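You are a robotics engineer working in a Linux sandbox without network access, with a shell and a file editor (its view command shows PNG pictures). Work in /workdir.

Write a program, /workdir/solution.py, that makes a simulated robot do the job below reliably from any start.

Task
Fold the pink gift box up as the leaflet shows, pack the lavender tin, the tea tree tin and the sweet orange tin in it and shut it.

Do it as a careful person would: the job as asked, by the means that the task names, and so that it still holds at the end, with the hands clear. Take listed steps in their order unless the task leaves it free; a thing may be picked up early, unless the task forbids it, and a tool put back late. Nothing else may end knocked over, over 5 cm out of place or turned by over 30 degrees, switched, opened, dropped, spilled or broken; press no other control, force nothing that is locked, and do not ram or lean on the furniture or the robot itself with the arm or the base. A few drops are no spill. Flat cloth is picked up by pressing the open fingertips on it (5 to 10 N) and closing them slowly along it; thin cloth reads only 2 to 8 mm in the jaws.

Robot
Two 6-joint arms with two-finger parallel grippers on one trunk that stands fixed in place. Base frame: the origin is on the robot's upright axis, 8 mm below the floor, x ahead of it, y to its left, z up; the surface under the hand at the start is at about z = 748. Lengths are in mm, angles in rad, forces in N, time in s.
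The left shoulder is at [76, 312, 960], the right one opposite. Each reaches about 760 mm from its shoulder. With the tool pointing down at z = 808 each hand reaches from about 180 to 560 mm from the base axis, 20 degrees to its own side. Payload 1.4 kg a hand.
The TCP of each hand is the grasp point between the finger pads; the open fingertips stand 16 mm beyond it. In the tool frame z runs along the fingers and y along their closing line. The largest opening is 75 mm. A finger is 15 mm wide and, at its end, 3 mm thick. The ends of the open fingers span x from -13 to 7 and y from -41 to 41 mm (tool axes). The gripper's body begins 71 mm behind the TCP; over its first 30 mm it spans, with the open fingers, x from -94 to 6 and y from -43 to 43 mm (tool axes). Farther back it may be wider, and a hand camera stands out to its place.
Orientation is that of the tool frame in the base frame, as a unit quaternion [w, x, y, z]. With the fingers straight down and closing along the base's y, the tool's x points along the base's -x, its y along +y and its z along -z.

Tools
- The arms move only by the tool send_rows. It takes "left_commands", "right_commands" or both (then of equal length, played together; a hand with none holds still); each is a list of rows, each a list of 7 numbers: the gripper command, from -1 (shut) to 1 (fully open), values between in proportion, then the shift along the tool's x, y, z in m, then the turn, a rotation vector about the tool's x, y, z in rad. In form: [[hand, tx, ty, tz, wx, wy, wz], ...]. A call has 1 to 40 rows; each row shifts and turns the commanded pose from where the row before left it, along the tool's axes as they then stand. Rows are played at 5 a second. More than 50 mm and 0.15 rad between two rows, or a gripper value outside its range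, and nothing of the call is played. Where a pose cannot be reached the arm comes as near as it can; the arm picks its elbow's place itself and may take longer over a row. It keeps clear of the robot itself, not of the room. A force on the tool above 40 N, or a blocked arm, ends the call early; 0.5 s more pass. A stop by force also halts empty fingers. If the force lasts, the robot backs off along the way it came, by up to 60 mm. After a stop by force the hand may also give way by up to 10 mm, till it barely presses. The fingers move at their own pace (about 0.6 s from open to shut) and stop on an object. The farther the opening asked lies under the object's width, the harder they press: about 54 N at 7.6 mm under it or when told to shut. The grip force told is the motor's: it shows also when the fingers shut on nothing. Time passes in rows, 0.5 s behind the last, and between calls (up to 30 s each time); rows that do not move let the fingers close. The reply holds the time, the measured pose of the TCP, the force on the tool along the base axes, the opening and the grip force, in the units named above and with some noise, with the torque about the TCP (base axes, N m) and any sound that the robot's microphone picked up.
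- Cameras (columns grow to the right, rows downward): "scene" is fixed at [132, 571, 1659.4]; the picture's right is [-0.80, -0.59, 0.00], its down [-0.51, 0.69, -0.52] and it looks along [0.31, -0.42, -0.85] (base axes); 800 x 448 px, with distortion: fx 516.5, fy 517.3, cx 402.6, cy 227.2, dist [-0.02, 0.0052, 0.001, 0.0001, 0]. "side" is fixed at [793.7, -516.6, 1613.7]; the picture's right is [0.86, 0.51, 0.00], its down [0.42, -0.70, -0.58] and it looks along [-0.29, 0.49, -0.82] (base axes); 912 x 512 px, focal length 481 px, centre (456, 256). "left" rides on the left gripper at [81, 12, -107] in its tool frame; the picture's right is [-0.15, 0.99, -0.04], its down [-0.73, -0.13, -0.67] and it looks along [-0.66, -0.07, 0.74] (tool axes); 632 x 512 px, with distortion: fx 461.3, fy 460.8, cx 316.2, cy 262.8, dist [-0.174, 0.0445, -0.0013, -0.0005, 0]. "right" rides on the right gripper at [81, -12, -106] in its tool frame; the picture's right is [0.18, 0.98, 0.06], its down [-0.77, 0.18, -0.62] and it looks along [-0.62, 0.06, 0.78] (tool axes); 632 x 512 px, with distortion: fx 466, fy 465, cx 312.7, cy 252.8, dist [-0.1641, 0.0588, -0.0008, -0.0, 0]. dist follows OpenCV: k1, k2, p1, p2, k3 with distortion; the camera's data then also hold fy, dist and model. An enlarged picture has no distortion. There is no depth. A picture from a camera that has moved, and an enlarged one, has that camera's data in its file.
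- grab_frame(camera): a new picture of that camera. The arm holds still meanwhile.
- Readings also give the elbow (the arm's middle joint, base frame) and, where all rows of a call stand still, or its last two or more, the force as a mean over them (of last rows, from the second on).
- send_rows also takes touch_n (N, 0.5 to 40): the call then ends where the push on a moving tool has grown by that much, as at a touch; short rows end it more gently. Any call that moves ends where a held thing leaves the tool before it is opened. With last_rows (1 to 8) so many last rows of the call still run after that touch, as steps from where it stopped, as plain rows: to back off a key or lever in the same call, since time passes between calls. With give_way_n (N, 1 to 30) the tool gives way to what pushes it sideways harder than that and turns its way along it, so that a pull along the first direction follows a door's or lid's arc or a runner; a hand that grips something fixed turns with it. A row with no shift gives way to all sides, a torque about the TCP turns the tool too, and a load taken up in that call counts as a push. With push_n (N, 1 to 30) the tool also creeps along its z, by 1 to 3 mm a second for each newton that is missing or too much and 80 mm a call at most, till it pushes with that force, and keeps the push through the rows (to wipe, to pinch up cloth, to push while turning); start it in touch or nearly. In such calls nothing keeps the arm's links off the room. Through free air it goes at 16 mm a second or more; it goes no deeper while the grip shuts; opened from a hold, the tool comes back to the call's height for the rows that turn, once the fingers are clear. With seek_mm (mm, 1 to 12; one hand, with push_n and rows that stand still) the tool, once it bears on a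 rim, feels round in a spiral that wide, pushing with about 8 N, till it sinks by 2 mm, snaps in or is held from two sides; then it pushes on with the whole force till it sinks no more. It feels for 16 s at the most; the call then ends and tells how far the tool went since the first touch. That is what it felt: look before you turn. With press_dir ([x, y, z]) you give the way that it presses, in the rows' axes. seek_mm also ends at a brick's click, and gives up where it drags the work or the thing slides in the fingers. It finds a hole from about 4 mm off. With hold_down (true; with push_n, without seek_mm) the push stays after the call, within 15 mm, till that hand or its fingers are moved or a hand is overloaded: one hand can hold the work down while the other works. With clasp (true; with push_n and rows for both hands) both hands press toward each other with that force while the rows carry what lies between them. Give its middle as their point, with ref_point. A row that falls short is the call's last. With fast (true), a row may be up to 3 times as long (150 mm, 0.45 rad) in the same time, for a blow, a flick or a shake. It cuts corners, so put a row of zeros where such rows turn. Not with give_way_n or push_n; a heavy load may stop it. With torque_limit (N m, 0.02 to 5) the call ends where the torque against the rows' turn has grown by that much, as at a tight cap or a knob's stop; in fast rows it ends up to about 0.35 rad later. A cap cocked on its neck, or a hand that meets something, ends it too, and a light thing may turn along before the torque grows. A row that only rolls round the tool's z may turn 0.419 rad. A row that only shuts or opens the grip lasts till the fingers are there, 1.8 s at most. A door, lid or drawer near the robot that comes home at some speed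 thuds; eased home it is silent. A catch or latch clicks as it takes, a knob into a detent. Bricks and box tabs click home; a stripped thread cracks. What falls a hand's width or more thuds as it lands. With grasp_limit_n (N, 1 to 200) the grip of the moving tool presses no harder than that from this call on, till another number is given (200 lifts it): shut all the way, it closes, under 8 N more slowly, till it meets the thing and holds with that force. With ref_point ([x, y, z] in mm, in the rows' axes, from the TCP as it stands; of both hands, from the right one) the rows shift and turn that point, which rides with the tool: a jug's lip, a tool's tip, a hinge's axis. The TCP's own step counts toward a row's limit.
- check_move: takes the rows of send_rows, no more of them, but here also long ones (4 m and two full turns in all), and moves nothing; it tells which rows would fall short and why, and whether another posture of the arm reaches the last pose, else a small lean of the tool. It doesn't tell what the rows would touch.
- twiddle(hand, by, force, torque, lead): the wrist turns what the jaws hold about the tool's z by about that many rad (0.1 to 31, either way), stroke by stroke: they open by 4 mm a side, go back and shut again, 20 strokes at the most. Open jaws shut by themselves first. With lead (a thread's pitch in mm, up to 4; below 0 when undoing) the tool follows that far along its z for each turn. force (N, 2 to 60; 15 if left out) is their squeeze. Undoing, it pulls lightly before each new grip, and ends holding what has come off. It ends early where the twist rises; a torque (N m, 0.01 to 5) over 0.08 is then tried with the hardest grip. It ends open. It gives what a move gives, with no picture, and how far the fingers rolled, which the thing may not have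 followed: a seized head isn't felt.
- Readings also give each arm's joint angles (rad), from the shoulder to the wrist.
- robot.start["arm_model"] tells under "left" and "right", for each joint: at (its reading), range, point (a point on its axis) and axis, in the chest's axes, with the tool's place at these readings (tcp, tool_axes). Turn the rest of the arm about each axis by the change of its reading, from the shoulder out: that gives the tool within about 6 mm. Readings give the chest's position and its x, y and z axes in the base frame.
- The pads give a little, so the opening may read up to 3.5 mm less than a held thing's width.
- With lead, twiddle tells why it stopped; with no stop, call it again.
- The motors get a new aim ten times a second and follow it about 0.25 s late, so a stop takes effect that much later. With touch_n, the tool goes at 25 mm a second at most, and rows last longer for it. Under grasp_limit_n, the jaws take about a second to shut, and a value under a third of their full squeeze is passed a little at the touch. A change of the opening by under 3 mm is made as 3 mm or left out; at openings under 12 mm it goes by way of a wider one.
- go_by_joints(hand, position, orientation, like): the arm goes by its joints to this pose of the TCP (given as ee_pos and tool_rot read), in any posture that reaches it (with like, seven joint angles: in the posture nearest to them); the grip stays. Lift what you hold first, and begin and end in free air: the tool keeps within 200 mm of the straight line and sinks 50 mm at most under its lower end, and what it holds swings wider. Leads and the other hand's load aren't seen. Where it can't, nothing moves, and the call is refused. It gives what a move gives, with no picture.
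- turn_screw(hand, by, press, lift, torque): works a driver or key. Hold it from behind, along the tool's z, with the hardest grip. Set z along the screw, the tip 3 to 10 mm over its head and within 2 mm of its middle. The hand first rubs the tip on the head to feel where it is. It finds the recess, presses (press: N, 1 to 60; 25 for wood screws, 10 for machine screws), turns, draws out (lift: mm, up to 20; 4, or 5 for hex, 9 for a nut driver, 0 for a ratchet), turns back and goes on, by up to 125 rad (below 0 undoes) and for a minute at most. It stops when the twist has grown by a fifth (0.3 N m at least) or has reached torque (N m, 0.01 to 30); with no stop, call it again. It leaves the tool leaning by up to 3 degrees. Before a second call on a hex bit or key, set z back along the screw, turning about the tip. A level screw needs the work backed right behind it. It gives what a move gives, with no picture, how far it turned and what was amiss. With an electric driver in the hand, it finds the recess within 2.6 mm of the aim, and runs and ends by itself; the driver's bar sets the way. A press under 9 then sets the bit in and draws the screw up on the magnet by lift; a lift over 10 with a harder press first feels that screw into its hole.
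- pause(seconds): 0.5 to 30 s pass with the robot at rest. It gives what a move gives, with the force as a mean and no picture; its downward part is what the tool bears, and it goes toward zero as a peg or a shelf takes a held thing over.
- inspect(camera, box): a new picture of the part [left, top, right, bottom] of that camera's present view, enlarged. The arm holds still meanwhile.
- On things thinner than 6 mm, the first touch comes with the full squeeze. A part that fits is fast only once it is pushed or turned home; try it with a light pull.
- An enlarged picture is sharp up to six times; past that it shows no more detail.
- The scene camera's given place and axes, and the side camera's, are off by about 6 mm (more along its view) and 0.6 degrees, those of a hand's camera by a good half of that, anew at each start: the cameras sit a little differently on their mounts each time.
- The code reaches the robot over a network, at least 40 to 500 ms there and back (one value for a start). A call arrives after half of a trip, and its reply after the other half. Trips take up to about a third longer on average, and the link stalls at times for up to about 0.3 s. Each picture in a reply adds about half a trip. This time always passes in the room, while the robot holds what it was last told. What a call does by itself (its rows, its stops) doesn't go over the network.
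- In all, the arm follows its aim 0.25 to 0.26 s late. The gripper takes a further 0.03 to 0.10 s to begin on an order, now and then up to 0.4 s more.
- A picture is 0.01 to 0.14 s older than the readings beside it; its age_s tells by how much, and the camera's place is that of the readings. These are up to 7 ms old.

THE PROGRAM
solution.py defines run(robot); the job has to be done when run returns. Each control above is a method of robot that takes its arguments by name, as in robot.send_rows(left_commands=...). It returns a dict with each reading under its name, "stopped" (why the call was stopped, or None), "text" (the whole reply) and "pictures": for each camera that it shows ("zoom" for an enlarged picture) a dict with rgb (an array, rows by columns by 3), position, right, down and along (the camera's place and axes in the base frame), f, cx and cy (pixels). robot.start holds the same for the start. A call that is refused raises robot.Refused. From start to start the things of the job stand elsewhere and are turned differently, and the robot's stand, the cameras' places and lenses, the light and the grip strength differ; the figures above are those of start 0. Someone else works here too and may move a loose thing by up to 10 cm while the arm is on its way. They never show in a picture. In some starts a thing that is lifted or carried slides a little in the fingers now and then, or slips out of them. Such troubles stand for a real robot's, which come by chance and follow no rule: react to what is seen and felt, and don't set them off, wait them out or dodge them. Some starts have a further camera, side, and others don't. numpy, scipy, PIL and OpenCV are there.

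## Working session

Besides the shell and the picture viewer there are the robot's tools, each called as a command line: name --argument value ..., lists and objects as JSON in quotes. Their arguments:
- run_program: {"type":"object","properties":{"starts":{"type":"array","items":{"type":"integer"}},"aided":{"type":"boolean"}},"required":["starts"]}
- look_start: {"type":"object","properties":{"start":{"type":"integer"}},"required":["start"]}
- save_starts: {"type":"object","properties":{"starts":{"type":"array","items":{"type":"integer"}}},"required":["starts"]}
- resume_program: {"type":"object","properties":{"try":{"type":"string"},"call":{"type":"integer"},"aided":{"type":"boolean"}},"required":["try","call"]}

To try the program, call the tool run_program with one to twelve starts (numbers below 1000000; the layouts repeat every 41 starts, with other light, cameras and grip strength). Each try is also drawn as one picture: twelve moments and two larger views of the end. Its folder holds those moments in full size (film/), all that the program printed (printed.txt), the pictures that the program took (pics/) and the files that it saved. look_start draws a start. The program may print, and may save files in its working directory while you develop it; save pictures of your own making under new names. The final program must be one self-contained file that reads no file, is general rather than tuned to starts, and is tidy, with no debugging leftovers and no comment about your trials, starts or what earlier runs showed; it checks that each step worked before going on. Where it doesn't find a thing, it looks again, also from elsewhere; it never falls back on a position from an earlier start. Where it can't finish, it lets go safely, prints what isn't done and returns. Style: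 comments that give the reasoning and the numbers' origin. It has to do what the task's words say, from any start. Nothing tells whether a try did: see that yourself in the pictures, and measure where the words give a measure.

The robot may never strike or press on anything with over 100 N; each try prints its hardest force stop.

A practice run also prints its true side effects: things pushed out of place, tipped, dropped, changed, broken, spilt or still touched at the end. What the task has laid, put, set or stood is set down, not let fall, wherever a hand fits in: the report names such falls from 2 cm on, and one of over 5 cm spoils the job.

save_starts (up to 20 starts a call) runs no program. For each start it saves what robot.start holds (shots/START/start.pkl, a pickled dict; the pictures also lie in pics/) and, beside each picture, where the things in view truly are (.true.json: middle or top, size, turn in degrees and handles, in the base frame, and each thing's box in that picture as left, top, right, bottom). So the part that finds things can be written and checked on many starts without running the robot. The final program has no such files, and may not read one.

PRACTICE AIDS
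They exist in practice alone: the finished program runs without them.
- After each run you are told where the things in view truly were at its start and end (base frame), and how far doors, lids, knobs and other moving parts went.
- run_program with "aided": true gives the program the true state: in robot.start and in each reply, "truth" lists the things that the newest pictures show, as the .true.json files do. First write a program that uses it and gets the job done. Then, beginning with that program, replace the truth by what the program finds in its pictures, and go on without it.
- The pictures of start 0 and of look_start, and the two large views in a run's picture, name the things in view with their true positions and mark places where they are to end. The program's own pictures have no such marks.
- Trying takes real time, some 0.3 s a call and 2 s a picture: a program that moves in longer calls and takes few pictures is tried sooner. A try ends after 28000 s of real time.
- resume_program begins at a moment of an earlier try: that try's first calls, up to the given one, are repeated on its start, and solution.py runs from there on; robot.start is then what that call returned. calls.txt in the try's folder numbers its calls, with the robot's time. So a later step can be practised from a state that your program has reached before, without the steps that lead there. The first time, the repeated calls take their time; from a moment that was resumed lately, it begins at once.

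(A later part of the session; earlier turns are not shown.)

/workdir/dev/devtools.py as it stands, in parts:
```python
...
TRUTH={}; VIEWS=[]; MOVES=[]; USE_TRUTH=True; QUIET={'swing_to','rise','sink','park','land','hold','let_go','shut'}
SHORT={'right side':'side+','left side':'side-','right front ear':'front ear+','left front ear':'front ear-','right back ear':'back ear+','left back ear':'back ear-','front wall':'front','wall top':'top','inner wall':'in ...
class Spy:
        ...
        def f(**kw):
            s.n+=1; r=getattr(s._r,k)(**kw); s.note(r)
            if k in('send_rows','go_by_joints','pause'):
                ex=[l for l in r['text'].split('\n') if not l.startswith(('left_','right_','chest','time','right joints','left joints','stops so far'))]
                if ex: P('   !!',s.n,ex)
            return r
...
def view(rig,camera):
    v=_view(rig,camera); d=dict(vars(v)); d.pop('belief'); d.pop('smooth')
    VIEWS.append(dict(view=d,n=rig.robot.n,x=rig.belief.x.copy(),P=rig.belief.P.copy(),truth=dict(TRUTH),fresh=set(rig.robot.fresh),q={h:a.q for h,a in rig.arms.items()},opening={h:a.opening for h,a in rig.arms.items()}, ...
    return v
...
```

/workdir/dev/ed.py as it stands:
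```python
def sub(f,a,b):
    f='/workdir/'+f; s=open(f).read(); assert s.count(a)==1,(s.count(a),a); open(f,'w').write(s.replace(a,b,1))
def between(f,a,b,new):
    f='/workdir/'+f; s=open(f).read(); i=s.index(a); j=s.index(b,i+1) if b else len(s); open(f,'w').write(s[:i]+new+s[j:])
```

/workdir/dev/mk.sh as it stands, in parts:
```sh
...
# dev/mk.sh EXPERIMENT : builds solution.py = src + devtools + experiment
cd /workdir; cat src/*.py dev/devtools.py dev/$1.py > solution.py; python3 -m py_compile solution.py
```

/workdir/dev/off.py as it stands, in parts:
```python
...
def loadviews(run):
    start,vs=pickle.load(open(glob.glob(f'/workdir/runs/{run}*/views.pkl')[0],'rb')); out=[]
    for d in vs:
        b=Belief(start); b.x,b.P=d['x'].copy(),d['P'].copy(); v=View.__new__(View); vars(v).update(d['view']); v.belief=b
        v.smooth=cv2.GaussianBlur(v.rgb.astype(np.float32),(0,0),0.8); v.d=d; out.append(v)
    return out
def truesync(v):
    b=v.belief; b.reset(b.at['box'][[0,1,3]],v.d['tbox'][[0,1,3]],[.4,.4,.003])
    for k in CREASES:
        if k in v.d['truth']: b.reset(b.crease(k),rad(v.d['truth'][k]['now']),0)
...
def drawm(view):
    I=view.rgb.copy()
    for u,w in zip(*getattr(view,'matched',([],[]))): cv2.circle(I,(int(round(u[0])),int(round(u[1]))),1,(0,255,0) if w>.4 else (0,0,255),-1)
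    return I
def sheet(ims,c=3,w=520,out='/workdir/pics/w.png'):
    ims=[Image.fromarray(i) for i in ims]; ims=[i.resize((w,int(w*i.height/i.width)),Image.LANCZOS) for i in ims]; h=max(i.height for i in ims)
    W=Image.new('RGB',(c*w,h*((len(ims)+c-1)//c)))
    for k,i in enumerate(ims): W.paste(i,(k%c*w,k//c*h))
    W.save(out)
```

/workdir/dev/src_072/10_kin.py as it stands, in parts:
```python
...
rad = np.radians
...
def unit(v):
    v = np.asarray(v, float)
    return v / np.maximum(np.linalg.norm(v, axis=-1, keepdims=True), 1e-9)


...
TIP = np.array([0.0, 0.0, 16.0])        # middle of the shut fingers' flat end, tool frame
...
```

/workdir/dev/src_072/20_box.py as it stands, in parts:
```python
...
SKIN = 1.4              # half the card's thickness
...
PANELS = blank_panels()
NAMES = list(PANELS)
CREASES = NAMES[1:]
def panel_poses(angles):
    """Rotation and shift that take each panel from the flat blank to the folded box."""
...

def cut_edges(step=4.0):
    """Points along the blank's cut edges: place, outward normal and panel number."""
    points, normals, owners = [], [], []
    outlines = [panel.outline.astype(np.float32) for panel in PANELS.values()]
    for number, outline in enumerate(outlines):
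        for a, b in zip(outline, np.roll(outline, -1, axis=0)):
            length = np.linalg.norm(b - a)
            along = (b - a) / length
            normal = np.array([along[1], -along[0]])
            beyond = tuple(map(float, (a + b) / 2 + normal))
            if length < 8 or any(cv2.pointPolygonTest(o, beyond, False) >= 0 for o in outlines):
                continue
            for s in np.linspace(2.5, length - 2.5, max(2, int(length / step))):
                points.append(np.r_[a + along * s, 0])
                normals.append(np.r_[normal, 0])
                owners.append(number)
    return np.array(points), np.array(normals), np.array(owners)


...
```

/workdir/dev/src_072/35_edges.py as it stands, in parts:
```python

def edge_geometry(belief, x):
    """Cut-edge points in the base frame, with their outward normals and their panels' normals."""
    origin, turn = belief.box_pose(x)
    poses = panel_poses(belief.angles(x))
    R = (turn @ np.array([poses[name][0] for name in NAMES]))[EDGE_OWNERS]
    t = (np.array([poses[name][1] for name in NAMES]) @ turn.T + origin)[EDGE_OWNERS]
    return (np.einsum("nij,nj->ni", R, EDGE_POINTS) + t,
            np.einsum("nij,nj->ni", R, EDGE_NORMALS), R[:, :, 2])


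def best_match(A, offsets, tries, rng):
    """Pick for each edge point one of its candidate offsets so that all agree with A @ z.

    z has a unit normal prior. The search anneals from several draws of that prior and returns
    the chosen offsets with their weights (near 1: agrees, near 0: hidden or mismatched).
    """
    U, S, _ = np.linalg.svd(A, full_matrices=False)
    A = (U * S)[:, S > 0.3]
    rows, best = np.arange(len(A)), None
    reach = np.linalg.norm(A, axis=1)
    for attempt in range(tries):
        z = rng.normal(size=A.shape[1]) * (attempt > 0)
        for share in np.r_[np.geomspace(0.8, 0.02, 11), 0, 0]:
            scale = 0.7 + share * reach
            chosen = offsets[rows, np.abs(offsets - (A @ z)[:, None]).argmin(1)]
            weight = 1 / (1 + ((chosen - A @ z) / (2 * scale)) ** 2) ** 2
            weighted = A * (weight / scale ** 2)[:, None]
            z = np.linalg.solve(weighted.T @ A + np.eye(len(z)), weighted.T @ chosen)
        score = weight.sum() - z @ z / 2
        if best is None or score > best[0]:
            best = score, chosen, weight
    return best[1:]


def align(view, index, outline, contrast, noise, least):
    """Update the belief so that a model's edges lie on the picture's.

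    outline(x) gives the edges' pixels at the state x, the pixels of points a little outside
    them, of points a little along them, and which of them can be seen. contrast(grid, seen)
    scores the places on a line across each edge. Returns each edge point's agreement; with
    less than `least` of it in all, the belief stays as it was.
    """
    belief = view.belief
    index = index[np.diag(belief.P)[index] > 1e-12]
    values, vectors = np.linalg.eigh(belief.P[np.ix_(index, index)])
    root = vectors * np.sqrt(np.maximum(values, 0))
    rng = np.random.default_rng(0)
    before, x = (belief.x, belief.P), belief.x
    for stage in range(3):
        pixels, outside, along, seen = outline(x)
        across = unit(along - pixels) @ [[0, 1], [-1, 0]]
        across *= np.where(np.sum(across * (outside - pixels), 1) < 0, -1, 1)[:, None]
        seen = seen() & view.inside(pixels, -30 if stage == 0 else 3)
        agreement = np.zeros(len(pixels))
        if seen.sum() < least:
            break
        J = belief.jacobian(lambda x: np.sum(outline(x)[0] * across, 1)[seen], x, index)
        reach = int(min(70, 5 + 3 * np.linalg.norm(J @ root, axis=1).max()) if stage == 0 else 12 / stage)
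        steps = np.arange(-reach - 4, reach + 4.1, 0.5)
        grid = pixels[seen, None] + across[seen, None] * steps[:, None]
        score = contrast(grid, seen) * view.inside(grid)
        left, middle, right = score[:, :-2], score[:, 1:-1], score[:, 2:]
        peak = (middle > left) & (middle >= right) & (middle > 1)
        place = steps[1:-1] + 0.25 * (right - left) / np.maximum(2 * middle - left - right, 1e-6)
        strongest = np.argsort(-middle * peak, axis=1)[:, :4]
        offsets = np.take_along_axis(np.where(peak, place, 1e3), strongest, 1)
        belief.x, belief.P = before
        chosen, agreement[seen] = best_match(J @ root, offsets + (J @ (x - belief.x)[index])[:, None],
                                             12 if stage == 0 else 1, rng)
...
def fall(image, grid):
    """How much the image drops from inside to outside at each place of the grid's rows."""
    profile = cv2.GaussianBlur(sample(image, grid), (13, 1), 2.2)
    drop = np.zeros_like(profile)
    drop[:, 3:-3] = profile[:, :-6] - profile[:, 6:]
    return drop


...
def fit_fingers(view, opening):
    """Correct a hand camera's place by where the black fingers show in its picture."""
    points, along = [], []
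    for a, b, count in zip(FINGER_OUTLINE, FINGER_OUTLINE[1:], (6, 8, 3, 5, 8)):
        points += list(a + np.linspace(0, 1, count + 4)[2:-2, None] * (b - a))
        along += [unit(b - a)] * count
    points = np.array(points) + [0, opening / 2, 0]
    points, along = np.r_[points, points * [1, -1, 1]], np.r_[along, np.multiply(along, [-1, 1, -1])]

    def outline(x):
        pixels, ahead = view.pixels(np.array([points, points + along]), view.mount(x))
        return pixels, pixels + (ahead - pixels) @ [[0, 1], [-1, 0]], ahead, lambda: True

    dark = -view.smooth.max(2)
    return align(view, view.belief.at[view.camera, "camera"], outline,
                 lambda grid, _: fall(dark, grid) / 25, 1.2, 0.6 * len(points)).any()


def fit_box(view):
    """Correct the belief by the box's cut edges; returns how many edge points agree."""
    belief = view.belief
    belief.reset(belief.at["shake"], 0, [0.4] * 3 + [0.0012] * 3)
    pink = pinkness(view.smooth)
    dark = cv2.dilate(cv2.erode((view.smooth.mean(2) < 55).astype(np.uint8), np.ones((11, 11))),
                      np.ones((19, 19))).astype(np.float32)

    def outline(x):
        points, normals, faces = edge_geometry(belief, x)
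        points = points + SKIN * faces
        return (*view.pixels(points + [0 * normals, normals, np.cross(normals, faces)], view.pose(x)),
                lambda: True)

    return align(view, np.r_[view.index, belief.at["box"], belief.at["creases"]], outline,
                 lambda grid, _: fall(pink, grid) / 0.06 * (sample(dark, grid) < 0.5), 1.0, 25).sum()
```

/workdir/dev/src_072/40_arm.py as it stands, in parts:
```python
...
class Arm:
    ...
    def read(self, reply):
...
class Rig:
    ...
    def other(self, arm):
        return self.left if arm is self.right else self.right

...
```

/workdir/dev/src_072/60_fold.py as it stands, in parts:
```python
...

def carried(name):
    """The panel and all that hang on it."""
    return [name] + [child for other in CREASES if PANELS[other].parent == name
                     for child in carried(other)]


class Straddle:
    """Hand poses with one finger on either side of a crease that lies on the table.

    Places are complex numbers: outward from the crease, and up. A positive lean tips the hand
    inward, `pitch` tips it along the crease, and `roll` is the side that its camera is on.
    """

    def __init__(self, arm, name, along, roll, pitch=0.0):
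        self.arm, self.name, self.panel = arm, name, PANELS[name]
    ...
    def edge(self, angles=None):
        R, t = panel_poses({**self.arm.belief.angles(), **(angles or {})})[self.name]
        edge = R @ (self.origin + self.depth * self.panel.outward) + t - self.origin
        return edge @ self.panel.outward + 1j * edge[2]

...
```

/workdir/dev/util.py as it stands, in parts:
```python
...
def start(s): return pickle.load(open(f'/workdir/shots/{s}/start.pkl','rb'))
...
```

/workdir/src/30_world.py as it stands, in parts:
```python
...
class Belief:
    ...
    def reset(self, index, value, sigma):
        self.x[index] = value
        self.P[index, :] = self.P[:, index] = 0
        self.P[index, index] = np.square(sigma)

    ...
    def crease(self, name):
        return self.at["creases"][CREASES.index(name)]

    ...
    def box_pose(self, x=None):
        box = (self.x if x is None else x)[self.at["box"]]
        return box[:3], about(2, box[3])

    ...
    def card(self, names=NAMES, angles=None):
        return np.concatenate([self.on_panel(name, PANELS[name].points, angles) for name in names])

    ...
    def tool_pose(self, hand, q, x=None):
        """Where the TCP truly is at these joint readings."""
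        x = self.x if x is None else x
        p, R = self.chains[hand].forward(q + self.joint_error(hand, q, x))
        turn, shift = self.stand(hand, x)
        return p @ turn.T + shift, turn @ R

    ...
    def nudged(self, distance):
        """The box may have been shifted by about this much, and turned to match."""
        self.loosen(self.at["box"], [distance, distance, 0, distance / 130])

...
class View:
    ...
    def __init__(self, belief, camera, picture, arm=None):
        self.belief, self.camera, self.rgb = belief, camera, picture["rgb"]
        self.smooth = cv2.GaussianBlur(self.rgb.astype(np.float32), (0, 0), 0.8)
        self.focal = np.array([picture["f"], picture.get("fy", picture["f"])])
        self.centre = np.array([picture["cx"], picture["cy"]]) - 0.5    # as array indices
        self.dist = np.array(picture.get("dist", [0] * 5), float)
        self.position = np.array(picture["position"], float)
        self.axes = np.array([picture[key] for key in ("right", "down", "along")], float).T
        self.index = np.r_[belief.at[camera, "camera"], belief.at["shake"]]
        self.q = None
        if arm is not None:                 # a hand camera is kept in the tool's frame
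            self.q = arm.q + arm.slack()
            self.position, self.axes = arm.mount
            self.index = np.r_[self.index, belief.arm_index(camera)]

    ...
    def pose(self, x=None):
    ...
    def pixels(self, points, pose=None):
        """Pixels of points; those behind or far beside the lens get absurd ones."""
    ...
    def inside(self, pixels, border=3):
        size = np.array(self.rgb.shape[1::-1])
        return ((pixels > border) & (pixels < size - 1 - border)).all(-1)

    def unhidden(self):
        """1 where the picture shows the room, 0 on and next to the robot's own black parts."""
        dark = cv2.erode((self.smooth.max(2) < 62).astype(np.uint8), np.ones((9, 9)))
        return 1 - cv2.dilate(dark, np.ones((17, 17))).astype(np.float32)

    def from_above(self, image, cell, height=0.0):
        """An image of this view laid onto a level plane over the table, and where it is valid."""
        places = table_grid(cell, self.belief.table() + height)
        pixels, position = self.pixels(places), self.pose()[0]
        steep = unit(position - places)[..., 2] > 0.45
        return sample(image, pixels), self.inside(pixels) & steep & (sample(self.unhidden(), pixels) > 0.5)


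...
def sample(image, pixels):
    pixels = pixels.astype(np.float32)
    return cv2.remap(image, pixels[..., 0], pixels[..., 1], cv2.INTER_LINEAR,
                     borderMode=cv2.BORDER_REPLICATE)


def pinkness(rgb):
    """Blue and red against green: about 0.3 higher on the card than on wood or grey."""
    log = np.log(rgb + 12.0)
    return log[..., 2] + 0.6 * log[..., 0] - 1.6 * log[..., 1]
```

View /workdir/pics/w.png

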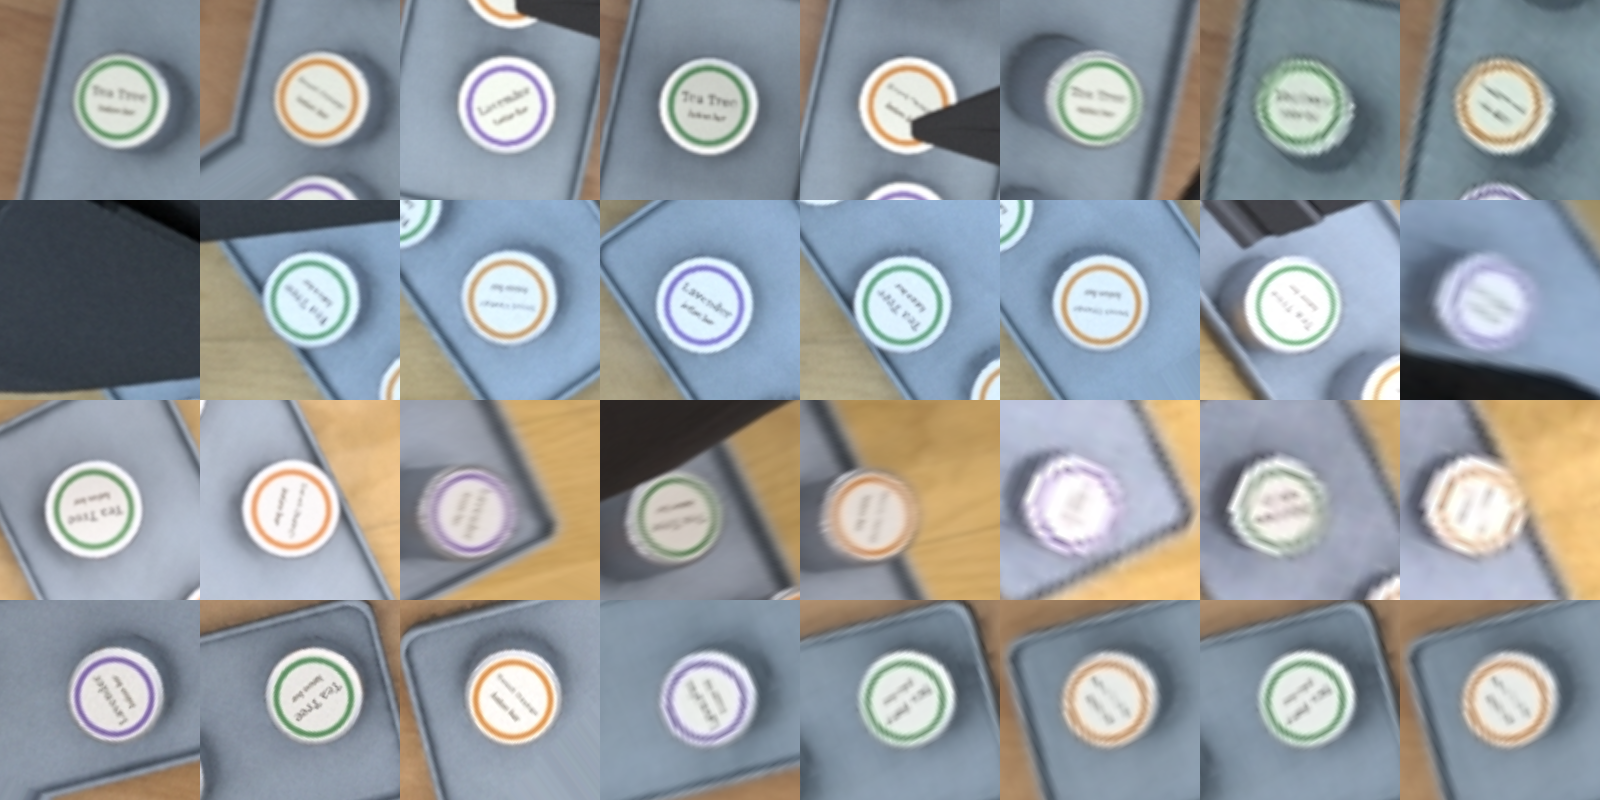

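```bash
cd /workdir
cat > /tmp/a.py <<'EOF'
exec(open('/workdir/dev/off.py').read())
for n in range(0,20,2): p=util.start(n)['pictures']['scene']; print(np.round(p['position']),np.round(p['along'],2),p['f'],p['rgb'].shape)
ims=[]
for run in ['058','059','064','066','067','069','070','072']:
    vs=loadviews(run); print(run,len(vs))
    ims+=[vs[-1].rgb] if run not in('059',) else [vs[2].rgb,vs[-1].rgb]
sheet(ims,3,600)
EOF
python3 /tmp/a.py
```

```text
[ 132.  571. 1659.] [ 0.31 -0.42 -0.85] 516.5 (448, 800, 3)
[ 219. -744. 1472.] [ 0.24  0.67 -0.7 ] 444.8 (448, 800, 3)
[  53. -674. 2278.] [ 0.23  0.53 -0.82] 610.9 (448, 800, 3)
[ 298. -758. 1420.] [ 0.12  0.77 -0.62] 479.1 (448, 800, 3)
[ 722. -927. 1672.] [-0.24  0.74 -0.63] 598.9 (448, 800, 3)
[  78.  454. 1675.] [ 0.38 -0.43 -0.82] 623.2 (448, 800, 3)
[ 296.  566. 1662.] [ 0.24 -0.57 -0.79] 598.9 (448, 800, 3)
[ 311. -779. 1401.] [ 0.1   0.79 -0.6 ] 532.2 (448, 800, 3)
[  576. -1061.  1636.] [-0.13  0.76 -0.64] 598.9 (448, 800, 3)
[ 588.  867. 1387.] [-0.21 -0.75 -0.63] 438.0 (448, 800, 3)
058 5
059 16
064 1
066 19
067 7
069 6
070 5
072 2
```

View /workdir/pics/w.png

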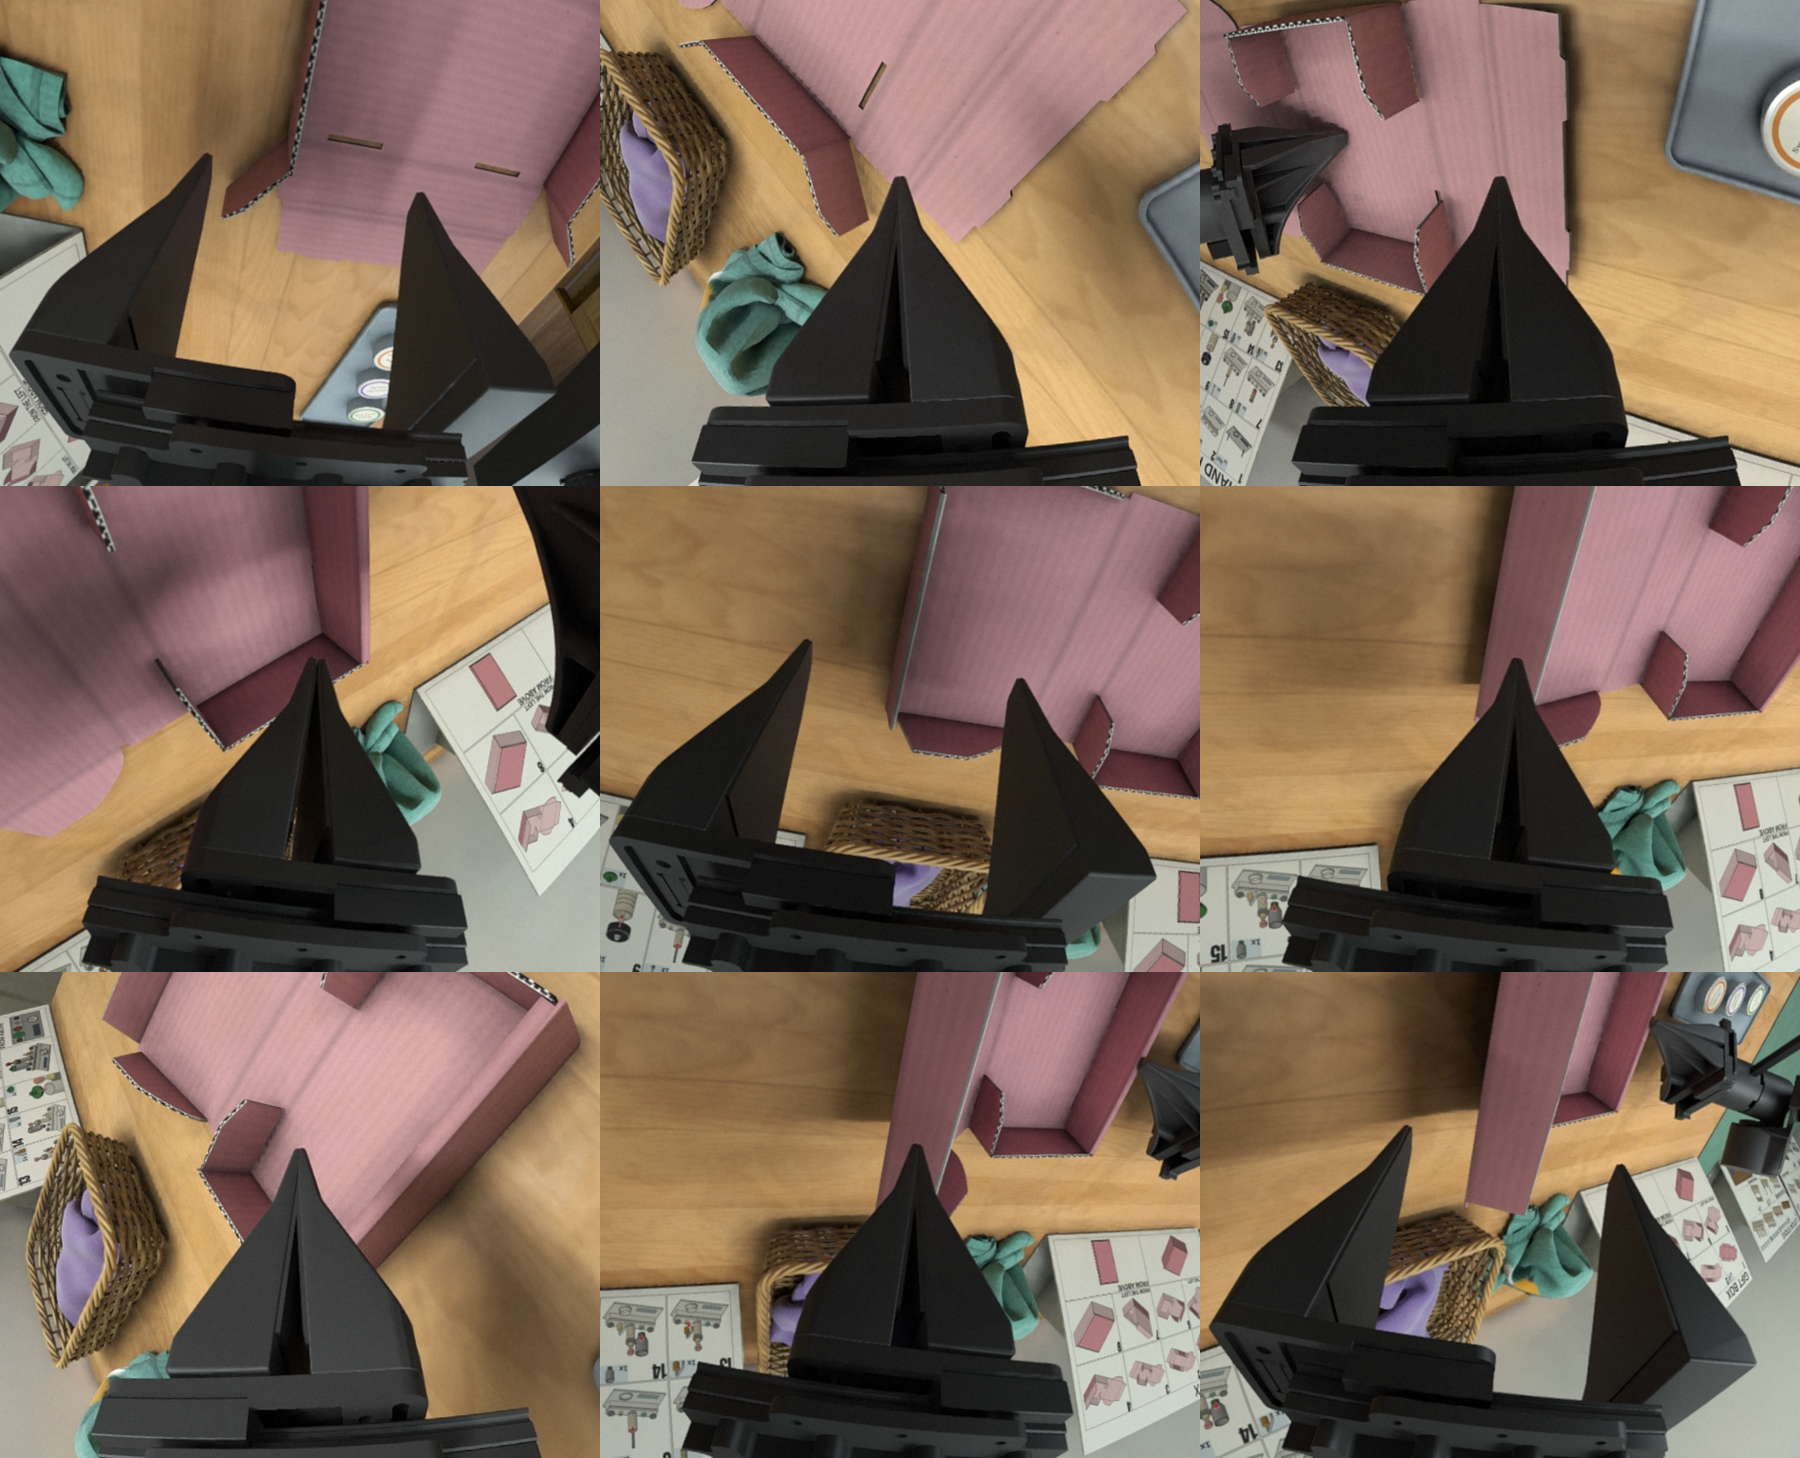

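```bash
cd /workdir && cat > /tmp/e.py <<'EOF'
exec(open('/workdir/dev/ed.py').read())
between('src/20_box.py','def cut_edges',None,'''def blank_map():
    """Which panel each square mm of the blank belongs to; the floor's middle is at [300, 300]."""
    numbers = np.full((600, 600), -1, np.int32)
    for number, panel in enumerate(PANELS.values()):
        cv2.fillPoly(numbers, [np.round(panel.outline[:, ::-1] + 300).astype(np.int32)], number)
    return numbers


def panel_at(points, numbers=blank_map()):
    cells = np.clip(points[..., :2] + 300.5, 0, 599).astype(int)
    return numbers[cells[..., 0], cells[..., 1]]


def blank_edges():
    """Points 4 mm apart along the cut edges and creases: place, outward normal, panel, and if cut."""
    edges = []
    for number, panel in enumerate(PANELS.values()):
        corners = panel.outline @ np.eye(2, 3)
        for a, b in zip(corners, np.roll(corners, -1, axis=0)):
            length, normal = np.linalg.norm(b - a), np.cross(unit(b - a), Z)
            beyond = panel_at((a + b) / 2 + 1.1 * normal)
            if length > 8 and (beyond < 0 or beyond > number):
                edges += [(a + s * unit(b - a), normal, number, beyond < 0)
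                          for s in np.linspace(2.5, length - 2.5, int(length / 4))]
    return map(np.array, zip(*edges))


EDGE_POINTS, EDGE_NORMALS, EDGE_OWNERS, EDGE_CUT = blank_edges()


def carried(name):
    """The panel and all that hang on it."""
    return [name] + [child for other in CREASES if PANELS[other].parent == name
                     for child in carried(other)]
''')
between('src/60_fold.py','def carried','class Straddle','')
between('src/35_edges.py','def edge_geometry','def best_match','''class Sketch:
    """Where pink should end in a view of the box.

    It ends at the box's silhouette, and on both sides of a cut edge, which is black and white.
    Each edge point therefore comes twice: with pink to its one side, and to its other.
    """

    def __init__(self, view, x):
        self.pose, (origin, turn) = view.pose(x), view.belief.box_pose(x)
        R, t = map(np.array, zip(*panel_poses(view.belief.angles(x)).values()))
        self.R, self.t = turn @ R, t @ turn.T + origin
        R = self.R[EDGE_OWNERS]
        self.points = np.einsum("nij,nj->ni", R, EDGE_POINTS) + self.t[EDGE_OWNERS]
        normals, faces = np.einsum("nij,nj->ni", R, EDGE_NORMALS), R[:, :, 2]
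        rays, along = self.points - self.pose[0], np.cross(normals, faces)
        self.aside = unit(np.cross(rays, along))
        # Half the width of a cut face that is turned to the camera; below 0, that of pink card.
        self.strip = -SKIN * np.where(
            EDGE_CUT, np.abs(np.sum(faces * self.aside, 1)) * np.sign(np.sum(rays * normals, 1)), 1)
        inward = np.r_[self.aside, -self.aside]
        ends = np.r_[self.points, self.points] + np.tile(self.strip, 2)[:, None] * inward
        self.lines = view.pixels(ends + [0 * ends, -inward, np.r_[along, along]], self.pose)

    def depth(self, points):
        """How far behind each point its ray meets the card; infinite if it does not."""
        rays = points - self.pose[0]
        start, way = (self.pose[0] - self.t)[:, None] @ self.R, unit(rays) @ self.R
        length = -start[..., 2] / (way[..., 2] + 1e-12)
        hit = panel_at(start + length[..., None] * way) == np.arange(len(NAMES))[:, None]
        return np.where(hit, length, np.inf).min(0) - np.linalg.norm(rays, axis=1)

    def seen(self, names):
        """Which of these panels' edges no card hides."""
        pink = np.isfinite([self.depth(self.points + step * self.aside) for step in (3.8, -3.8)])
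        return (pink & (~pink[::-1] | (self.strip > 0.7)) & (self.depth(self.points) > -0.5)
                & np.isin(NAMES, names)[EDGE_OWNERS]).ravel()


def normals_of(pixels, outside, along):
    """Unit steps across edges in a picture, from inside to outside."""
    across = unit(along - pixels) @ [[0, 1], [-1, 0]]
    return across * np.where(np.sum(across * (outside - pixels), 1) < 0, -1, 1)[:, None]


''')
sub('src/35_edges.py','''        across = unit(along - pixels) @ [[0, 1], [-1, 0]]
        across *= np.where(np.sum(across * (outside - pixels), 1) < 0, -1, 1)[:, None]
        seen =''','''        across = normals_of(pixels, outside, along)
        seen =''')
between('src/35_edges.py','def fit_box',None,'''def fit_box(view, names=NAMES):
    """Correct the belief by these panels' edges; returns how many edge points agree."""
    belief = view.belief

    def outline(x):
        sketch = Sketch(view, x)
        return *sketch.lines, lambda: sketch.seen(names) & view.shows(sketch.lines[0], -30)

    belief.reset(belief.at["shake"], 0, [0.4] * 3 + [0.0012] * 3)
    agreement = align(view, np.r_[view.index, belief.at["box"], belief.at["creases"]], outline,
                      lambda grid: fall(view.pink, grid) / 0.06 * view.shows(grid), 1.0, 25)
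    belief.reset(belief.at["shake"], 0, 0)
    return agreement.sum()


def edges_found(view, x, names=NAMES):
    """For each edge point that the view should show at the state x, whether it does: 0 to 1."""
    sketch = Sketch(view, x)
    lines = sketch.lines[:, sketch.seen(names) & view.shows(sketch.lines[0])]
    if not lines.size:
        return np.zeros(0)
    pink = sample(view.pink, lines[0, :, None] + normals_of(*lines)[:, None] * np.arange(-3, 4)[:, None])
    return np.clip((pink[:, :3] - pink[:, 4:]).max(1) / 0.08 - 0.5, 0, 1)


def fit_folds(views):
    """Correct the belief where some creases are too uncertain for their edges to be simply matched.

    Those are searched one by one, from the floor outward. Returns the share of edges found.
    """
    belief = views[0].belief
    spread = dict(zip(CREASES, np.sqrt(np.diag(belief.P)[belief.at["creases"]])))
    loose, expected = [name for name in CREASES if spread[name] > rad(4.5)], belief.angles()

    def firm(skipped):
        return [name for name in NAMES if not any(name in carried(other) for other in skipped)]

    for view in views:
        fit_box(view, firm(loose))
    x, sure = belief.x.copy(), {}
    for turn, name in enumerate(loose * 2):
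        angles = expected[name] + np.arange(-3 * spread[name], 3 * spread[name], rad(2))
        angles = angles[(angles < rad(172)) & (angles > rad(-80 if "ear" in name else -4))]
        scores = -((angles - expected[name]) / spread[name]) ** 2 / 2
        for number, x[belief.crease(name)] in enumerate(angles):
            scores[number] += sum(np.sum(edges_found(view, x, firm(loose[turn + 1:])) - 0.35) for view in views)
        best = x[belief.crease(name)] = angles[scores.argmax()]
        sure[name] = np.abs(angles[scores > scores.max() - 4] - best).max() < rad(12)
    for name in loose:
        if sure[name]:
            belief.reset(belief.crease(name), x[belief.crease(name)], rad(4))
    names = firm([name for name in loose if not sure[name]])
    for view in views if loose else ():
        fit_box(view, names)
    found = np.concatenate([edges_found(view, belief.x, names) for view in views])
    return found.sum() / (len(found) + 10)
''')
sub('src/35_edges.py','contrast(grid, seen) * view.inside(grid)','contrast(grid) * view.inside(grid)')
sub('src/35_edges.py','contrast(grid, seen)\n','contrast(grid)\n')
sub('src/35_edges.py','lambda grid, _: fall(dark','lambda grid: fall(dark')
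sub('src/30_world.py','''        self.focal =''','''        self.pink = pinkness(self.smooth)
        black = (self.smooth.max(2) < 70) & (np.ptp(self.smooth, axis=2) < 20)      # the grippers
        self.hidden = cv2.dilate(cv2.erode(black.astype(np.uint8), np.ones((9, 9))), np.ones((19, 19)))
        self.focal =''')
between('src/30_world.py','    def unhidden','    def from_above','''    def shows(self, pixels, border=3):
        """Whether these pixels show the room, and not the robot itself."""
        column, row = np.moveaxis(np.clip(pixels, 0, np.array(self.rgb.shape[1::-1]) - 1).astype(int), -1, 0)
        return self.inside(pixels, border) & (self.hidden[row, column] == 0)

    def hide(self, centres, radii):
        position, axes = self.pose()
        for pixel, radius, depth in zip(self.pixels(centres), radii, (centres - position) @ axes[:, 2]):
            if depth > 100:
                cv2.circle(self.hidden, tuple(map(int, pixel)), int(self.focal[0] * radius / depth), 1, -1)

''')
sub('src/30_world.py','self.inside(pixels) & steep & (sample(self.unhidden(), pixels) > 0.5)','self.shows(pixels) & steep')
sub('dev/devtools.py',"d.pop('smooth')","d.pop('smooth'); d.pop('pink')")
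sub('dev/off.py',"v.d=d; out.append(v)","""v.d=d; out.append(v); v.pink=pinkness(v.smooth)
        if not hasattr(v,'hidden'): v.hidden=cv2.dilate(cv2.erode(((v.smooth.max(2)<70)&(np.ptp(v.smooth,axis=2)<20)).astype(np.uint8),np.ones((9,9))),np.ones((19,19)))""")
EOF
python3 /tmp/e.py
cat > dev/v1.py <<'EOF'
exec(open('/workdir/dev/off.py').read())
# accuracy of the edge model at the true state, then recovery from perturbed priors
ims=[]; rng=np.random.default_rng(1)
print(len(EDGE_POINTS),EDGE_CUT.sum())
for run in ['058','059','064','066','067','069','070','072']:
    vs=loadviews(run); out=[]
    for v in vs:
        truesync(v); n=fit_box(v); f=edges_found(v,v.belief.x); out.append(f'{n:.0f}/{f.sum():.0f}/{len(f)}')
    print(run,*out)
    ims+=[drawm(vs[-1])] if run not in('059',) else [drawm(vs[2]),drawm(vs[-1])]
sheet(ims,3,632)
EOF
time python3 dev/v1.py
```

```text
880 430
058 117/132/136 125/167/176 112/130/130 115/144/146 173/206/206
059 253/323/334 31/31/31 130/165/166 56/66/66 207/262/283 225/270/311 202/249/254 127/148/159 188/229/233 140/165/168 177/206/216 119/128/140 101/106/144 100/117/142 121/145/155 207/283/309
064 109/141/146
066 84/111/120 0/0/0 152/256/283 120/185/193 150/270/281 130/183/192 177/270/279 91/113/122 86/106/116 185/279/293 177/265/291 174/269/277 151/268/271 195/289/297 134/157/173 117/148/179 128/149/173 140/166/191 178/214/236
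067 185/220/246 173/209/240 119/168/172 103/138/138 118/167/168 123/157/172 155/194/246
069 128/148/172 110/133/158 123/162/164 133/170/179 125/164/165 119/149/152
070 105/144/158 141/195/215 130/160/178 145/187/190 160/262/274
072 147/191/193 91/141/141
real	0m8.706s
user	0m10.687s
sys	0m0.076s
```

View /workdir/pics/w.png

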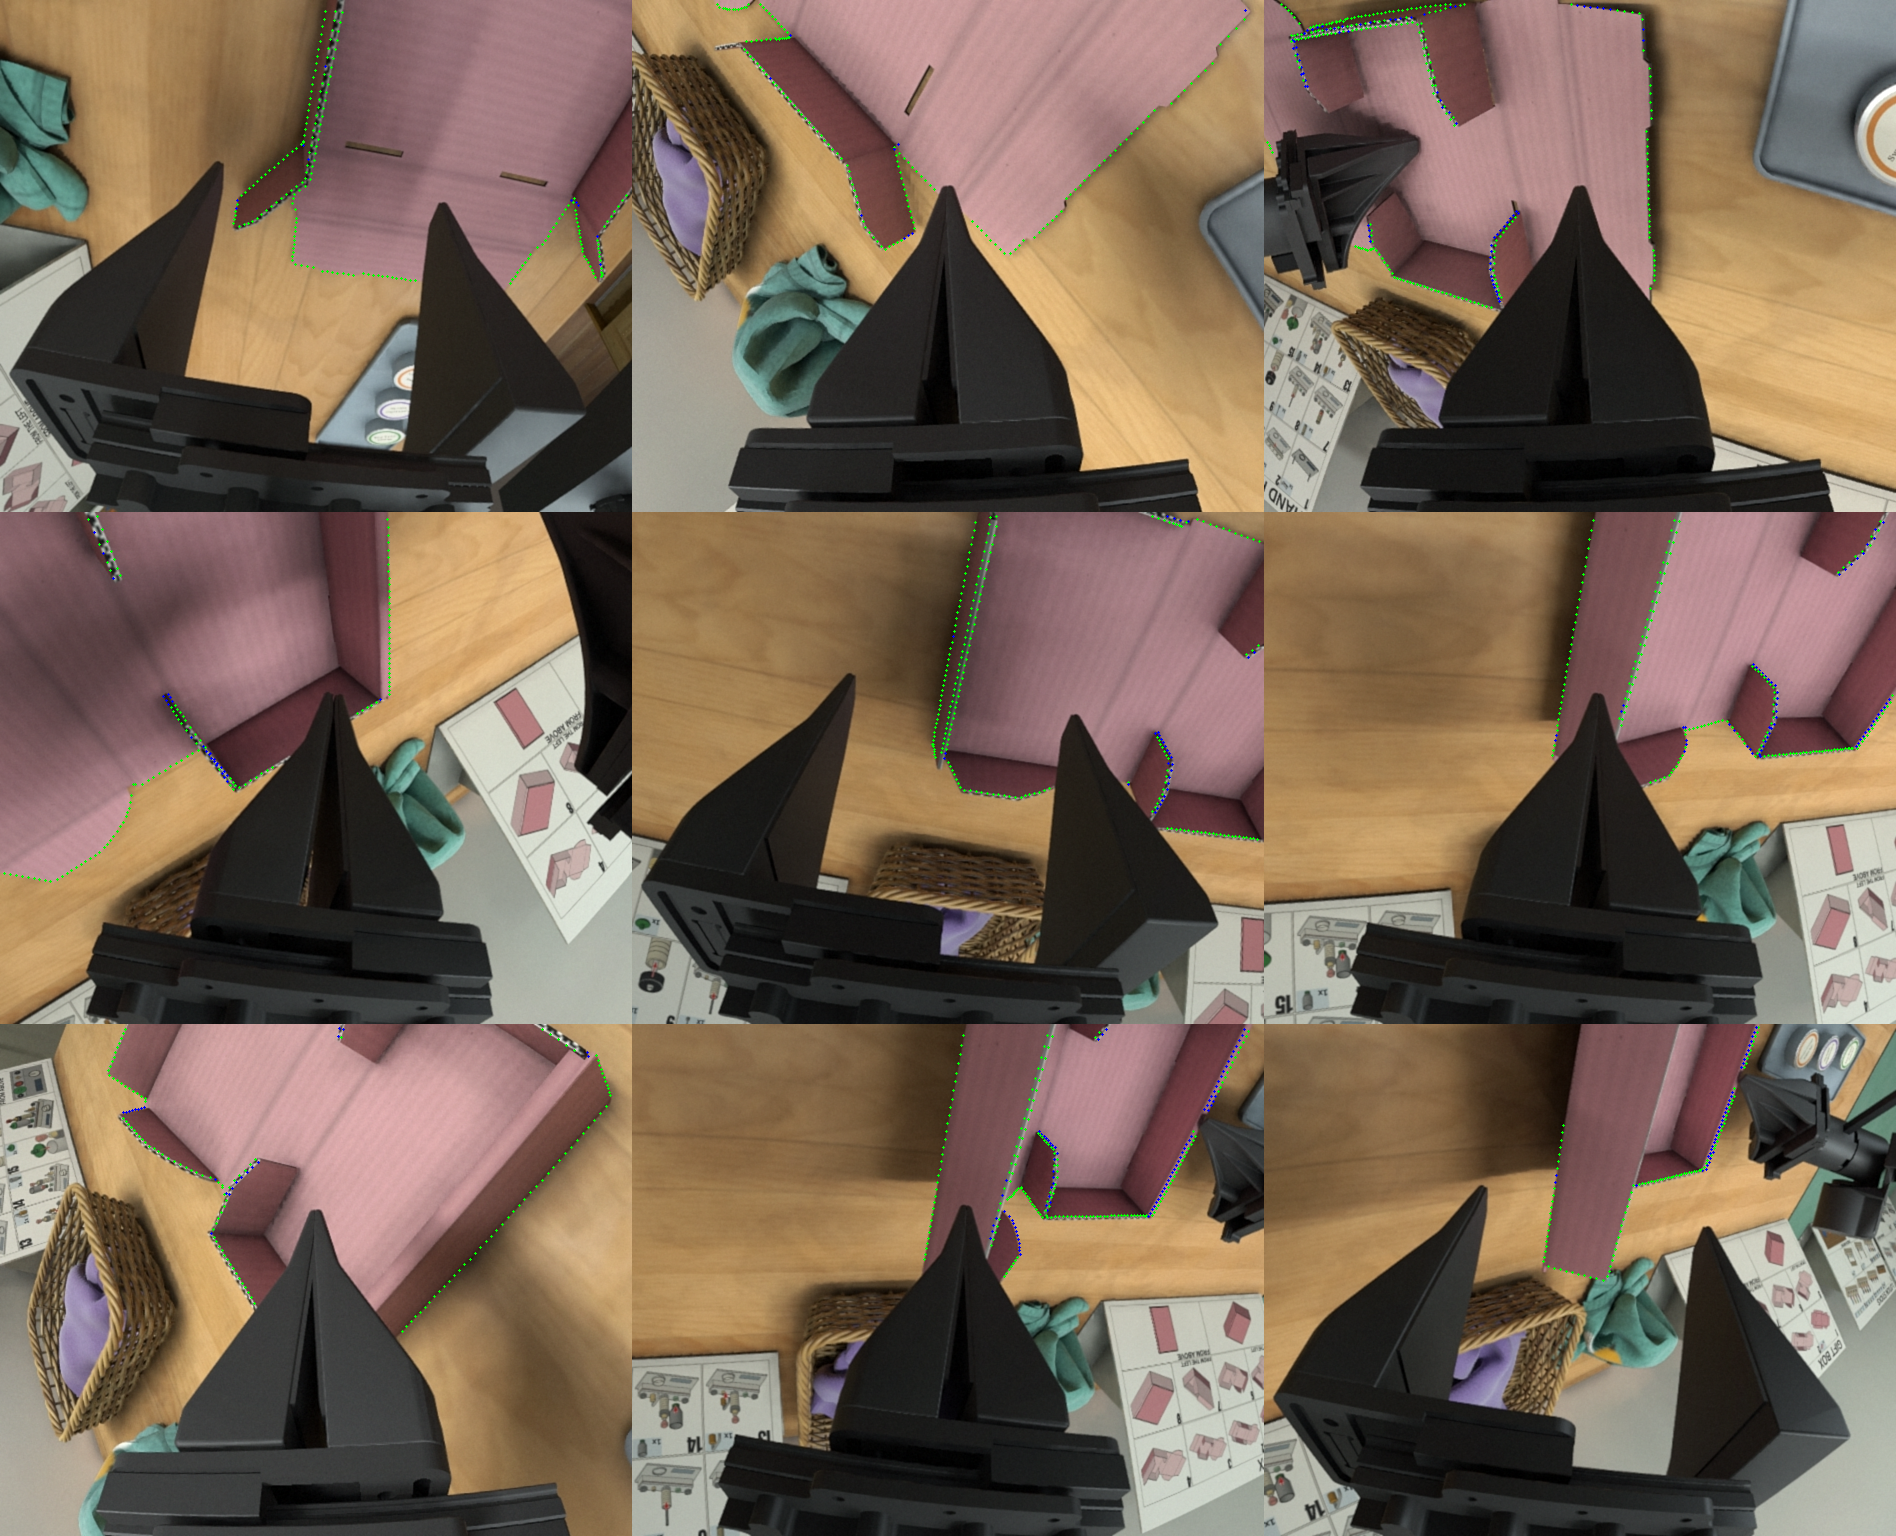

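```bash
cd /workdir && cat > dev/v2.py <<'EOF'
exec(open('/workdir/dev/off.py').read())
rng=np.random.default_rng(1); import collections
E=collections.defaultdict(list)
short=lambda k: k.replace('front ear','fe').replace('back ear','be').replace('side','s').replace('wing','w')
for run,loose in [('058',carried('side+')+carried('side-')),('059',carried('side+')[1:]+carried('side-')[1:]+['inner']),('066',['wing+','wing-','flap']),('069',['back','flap']),('070',['back','lid']),('072',['back','lid','flap'])]:
    for v in loadviews(run)[::2]:
        b=v.belief; truesync(v); fit_box(v); true=b.angles(); o,R=b.box_pose(); p,A=b.tool_pose(v.camera,v.q); t0=(p+A@TIP-[0,0,80]-o)@R
        b.x[b.at['box']]+=rng.normal(size=4)*[4,4,0,4/130]; b.nudged(5)
        for k in CREASES:
            s=15 if k in loose else 2.5 if abs(true[k])>.05 else 0.3
            b.reset(b.crease(k),true[k]+rad(s)*rng.normal(),rad(s*1.3))
        t=time.time(); sh=fit_folds([v]); o,R=b.box_pose(); p,A=b.tool_pose(v.camera,v.q); sd=np.degrees(np.sqrt(np.diag(b.P)[b.at['creases']]))
        print(run,f'{sh:.2f} {time.time()-t:.1f}s',np.round((p+A@TIP-[0,0,80]-o)@R-t0,1),' '.join(f'{short(k)}={np.degrees(true[k]):.0f}{np.degrees(a-true[k]):+.1f}({s:.1f})' for (k,a),s in zip(b.angles().items(),sd) if abs(np.degrees(a-true[k]))>max(2,2.5*s)), '| unsure',*[short(k) for k,s in zip(CREASES,sd) if s>4.5])
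EOF
time python3 dev/v2.py
```

```text
058 0.90 1.5s [ 0.1 -0.1 -0. ]  | unsure be+ be-
058 0.91 1.5s [-0.  -0.2 -0. ]  | unsure fe- be+ be-
058 0.95 1.4s [-0.3 -0.3 -0. ]  | unsure be+ be-
059 0.92 1.1s [ 0.1  2.3 -0.2]  | unsure inner be+
059 0.92 1.1s [ 1.8 -0.2  0.4]  | unsure inner fe+ be+
059 0.91 1.2s [0.3 2.5 0. ] fe+=89+3.6(1.0) be-=-38+2.9(0.4) | unsure inner
059 0.94 1.1s [-0.3  0.2 -0.3]  | unsure fe- be-
059 0.93 1.2s [ 0.6 -0.3  0. ]  | unsure be+ be-
059 0.92 1.2s [1. 0. 0.] be-=-38+2.7(0.4) | unsure be+
059 0.81 1.2s [-0.9  1.7  0. ]  | unsure fe- be+
059 0.88 1.2s [-0.4  0.3  0. ]  | unsure fe+
066 0.83 0.6s [-0.1  0.7  0. ]  | unsure flap w+ w-
066 0.85 0.5s [-1.   4.9  0.1] top=80-11.0(2.2) be+=88-5.8(0.6) | unsure flap w+ w-
066 0.87 0.6s [0.1 3.6 0.1] top=80-13.9(2.1) be+=88-4.1(0.6) | unsure flap w+ w-
066 0.91 0.7s [-0.4  2.2  0. ] top=80-15.3(1.7) be+=88-2.0(0.5) | unsure flap w-
066 0.85 0.7s [0.5 0.7 0. ] fe-=90-7.6(0.4) | unsure flap w+ w-
066 0.88 0.8s [ 0.   1.3 -0. ] top=79-13.7(1.7) | unsure flap w+
066 0.92 0.8s [0.4 2.4 0. ] top=79-11.4(2.0) be-=83-2.1(0.5) | unsure flap w+
066 0.77 0.8s [ 0.4  1.5 -0. ]  | unsure flap w-
066 0.84 0.9s [-1.1  1.4 -0. ] flap=33-2.6(1.0) | unsure w-
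066 0.90 1.0s [-0.5  0.9 -0. ]  | unsure w-
069 0.86 0.6s [-0.6  1.5 -0. ]  | unsure
069 0.93 0.7s [-0.3 -0.1  0.1]  | unsure
069 0.91 0.7s [-0.8  0.1 -0. ]  | unsure flap
070 0.86 0.5s [ 0.6 -0.6  0. ] back=15-2.3(0.7) lid=0+2.4(0.9) flap=70-3.9(1.0) | unsure
070 0.76 0.6s [-0.5 -2.1  0. ] fe-=90+7.1(0.4) | unsure
070 0.92 0.6s [ 0.7  1.6 -0. ] top=79+9.0(1.8) back=43-3.7(0.6) lid=1+4.8(0.9) | unsure
072 0.94 0.8s [-0.1 -0.8  0. ]  | unsure
real	0m29.694s
user	0m39.591s
sys	0m0.080s
```

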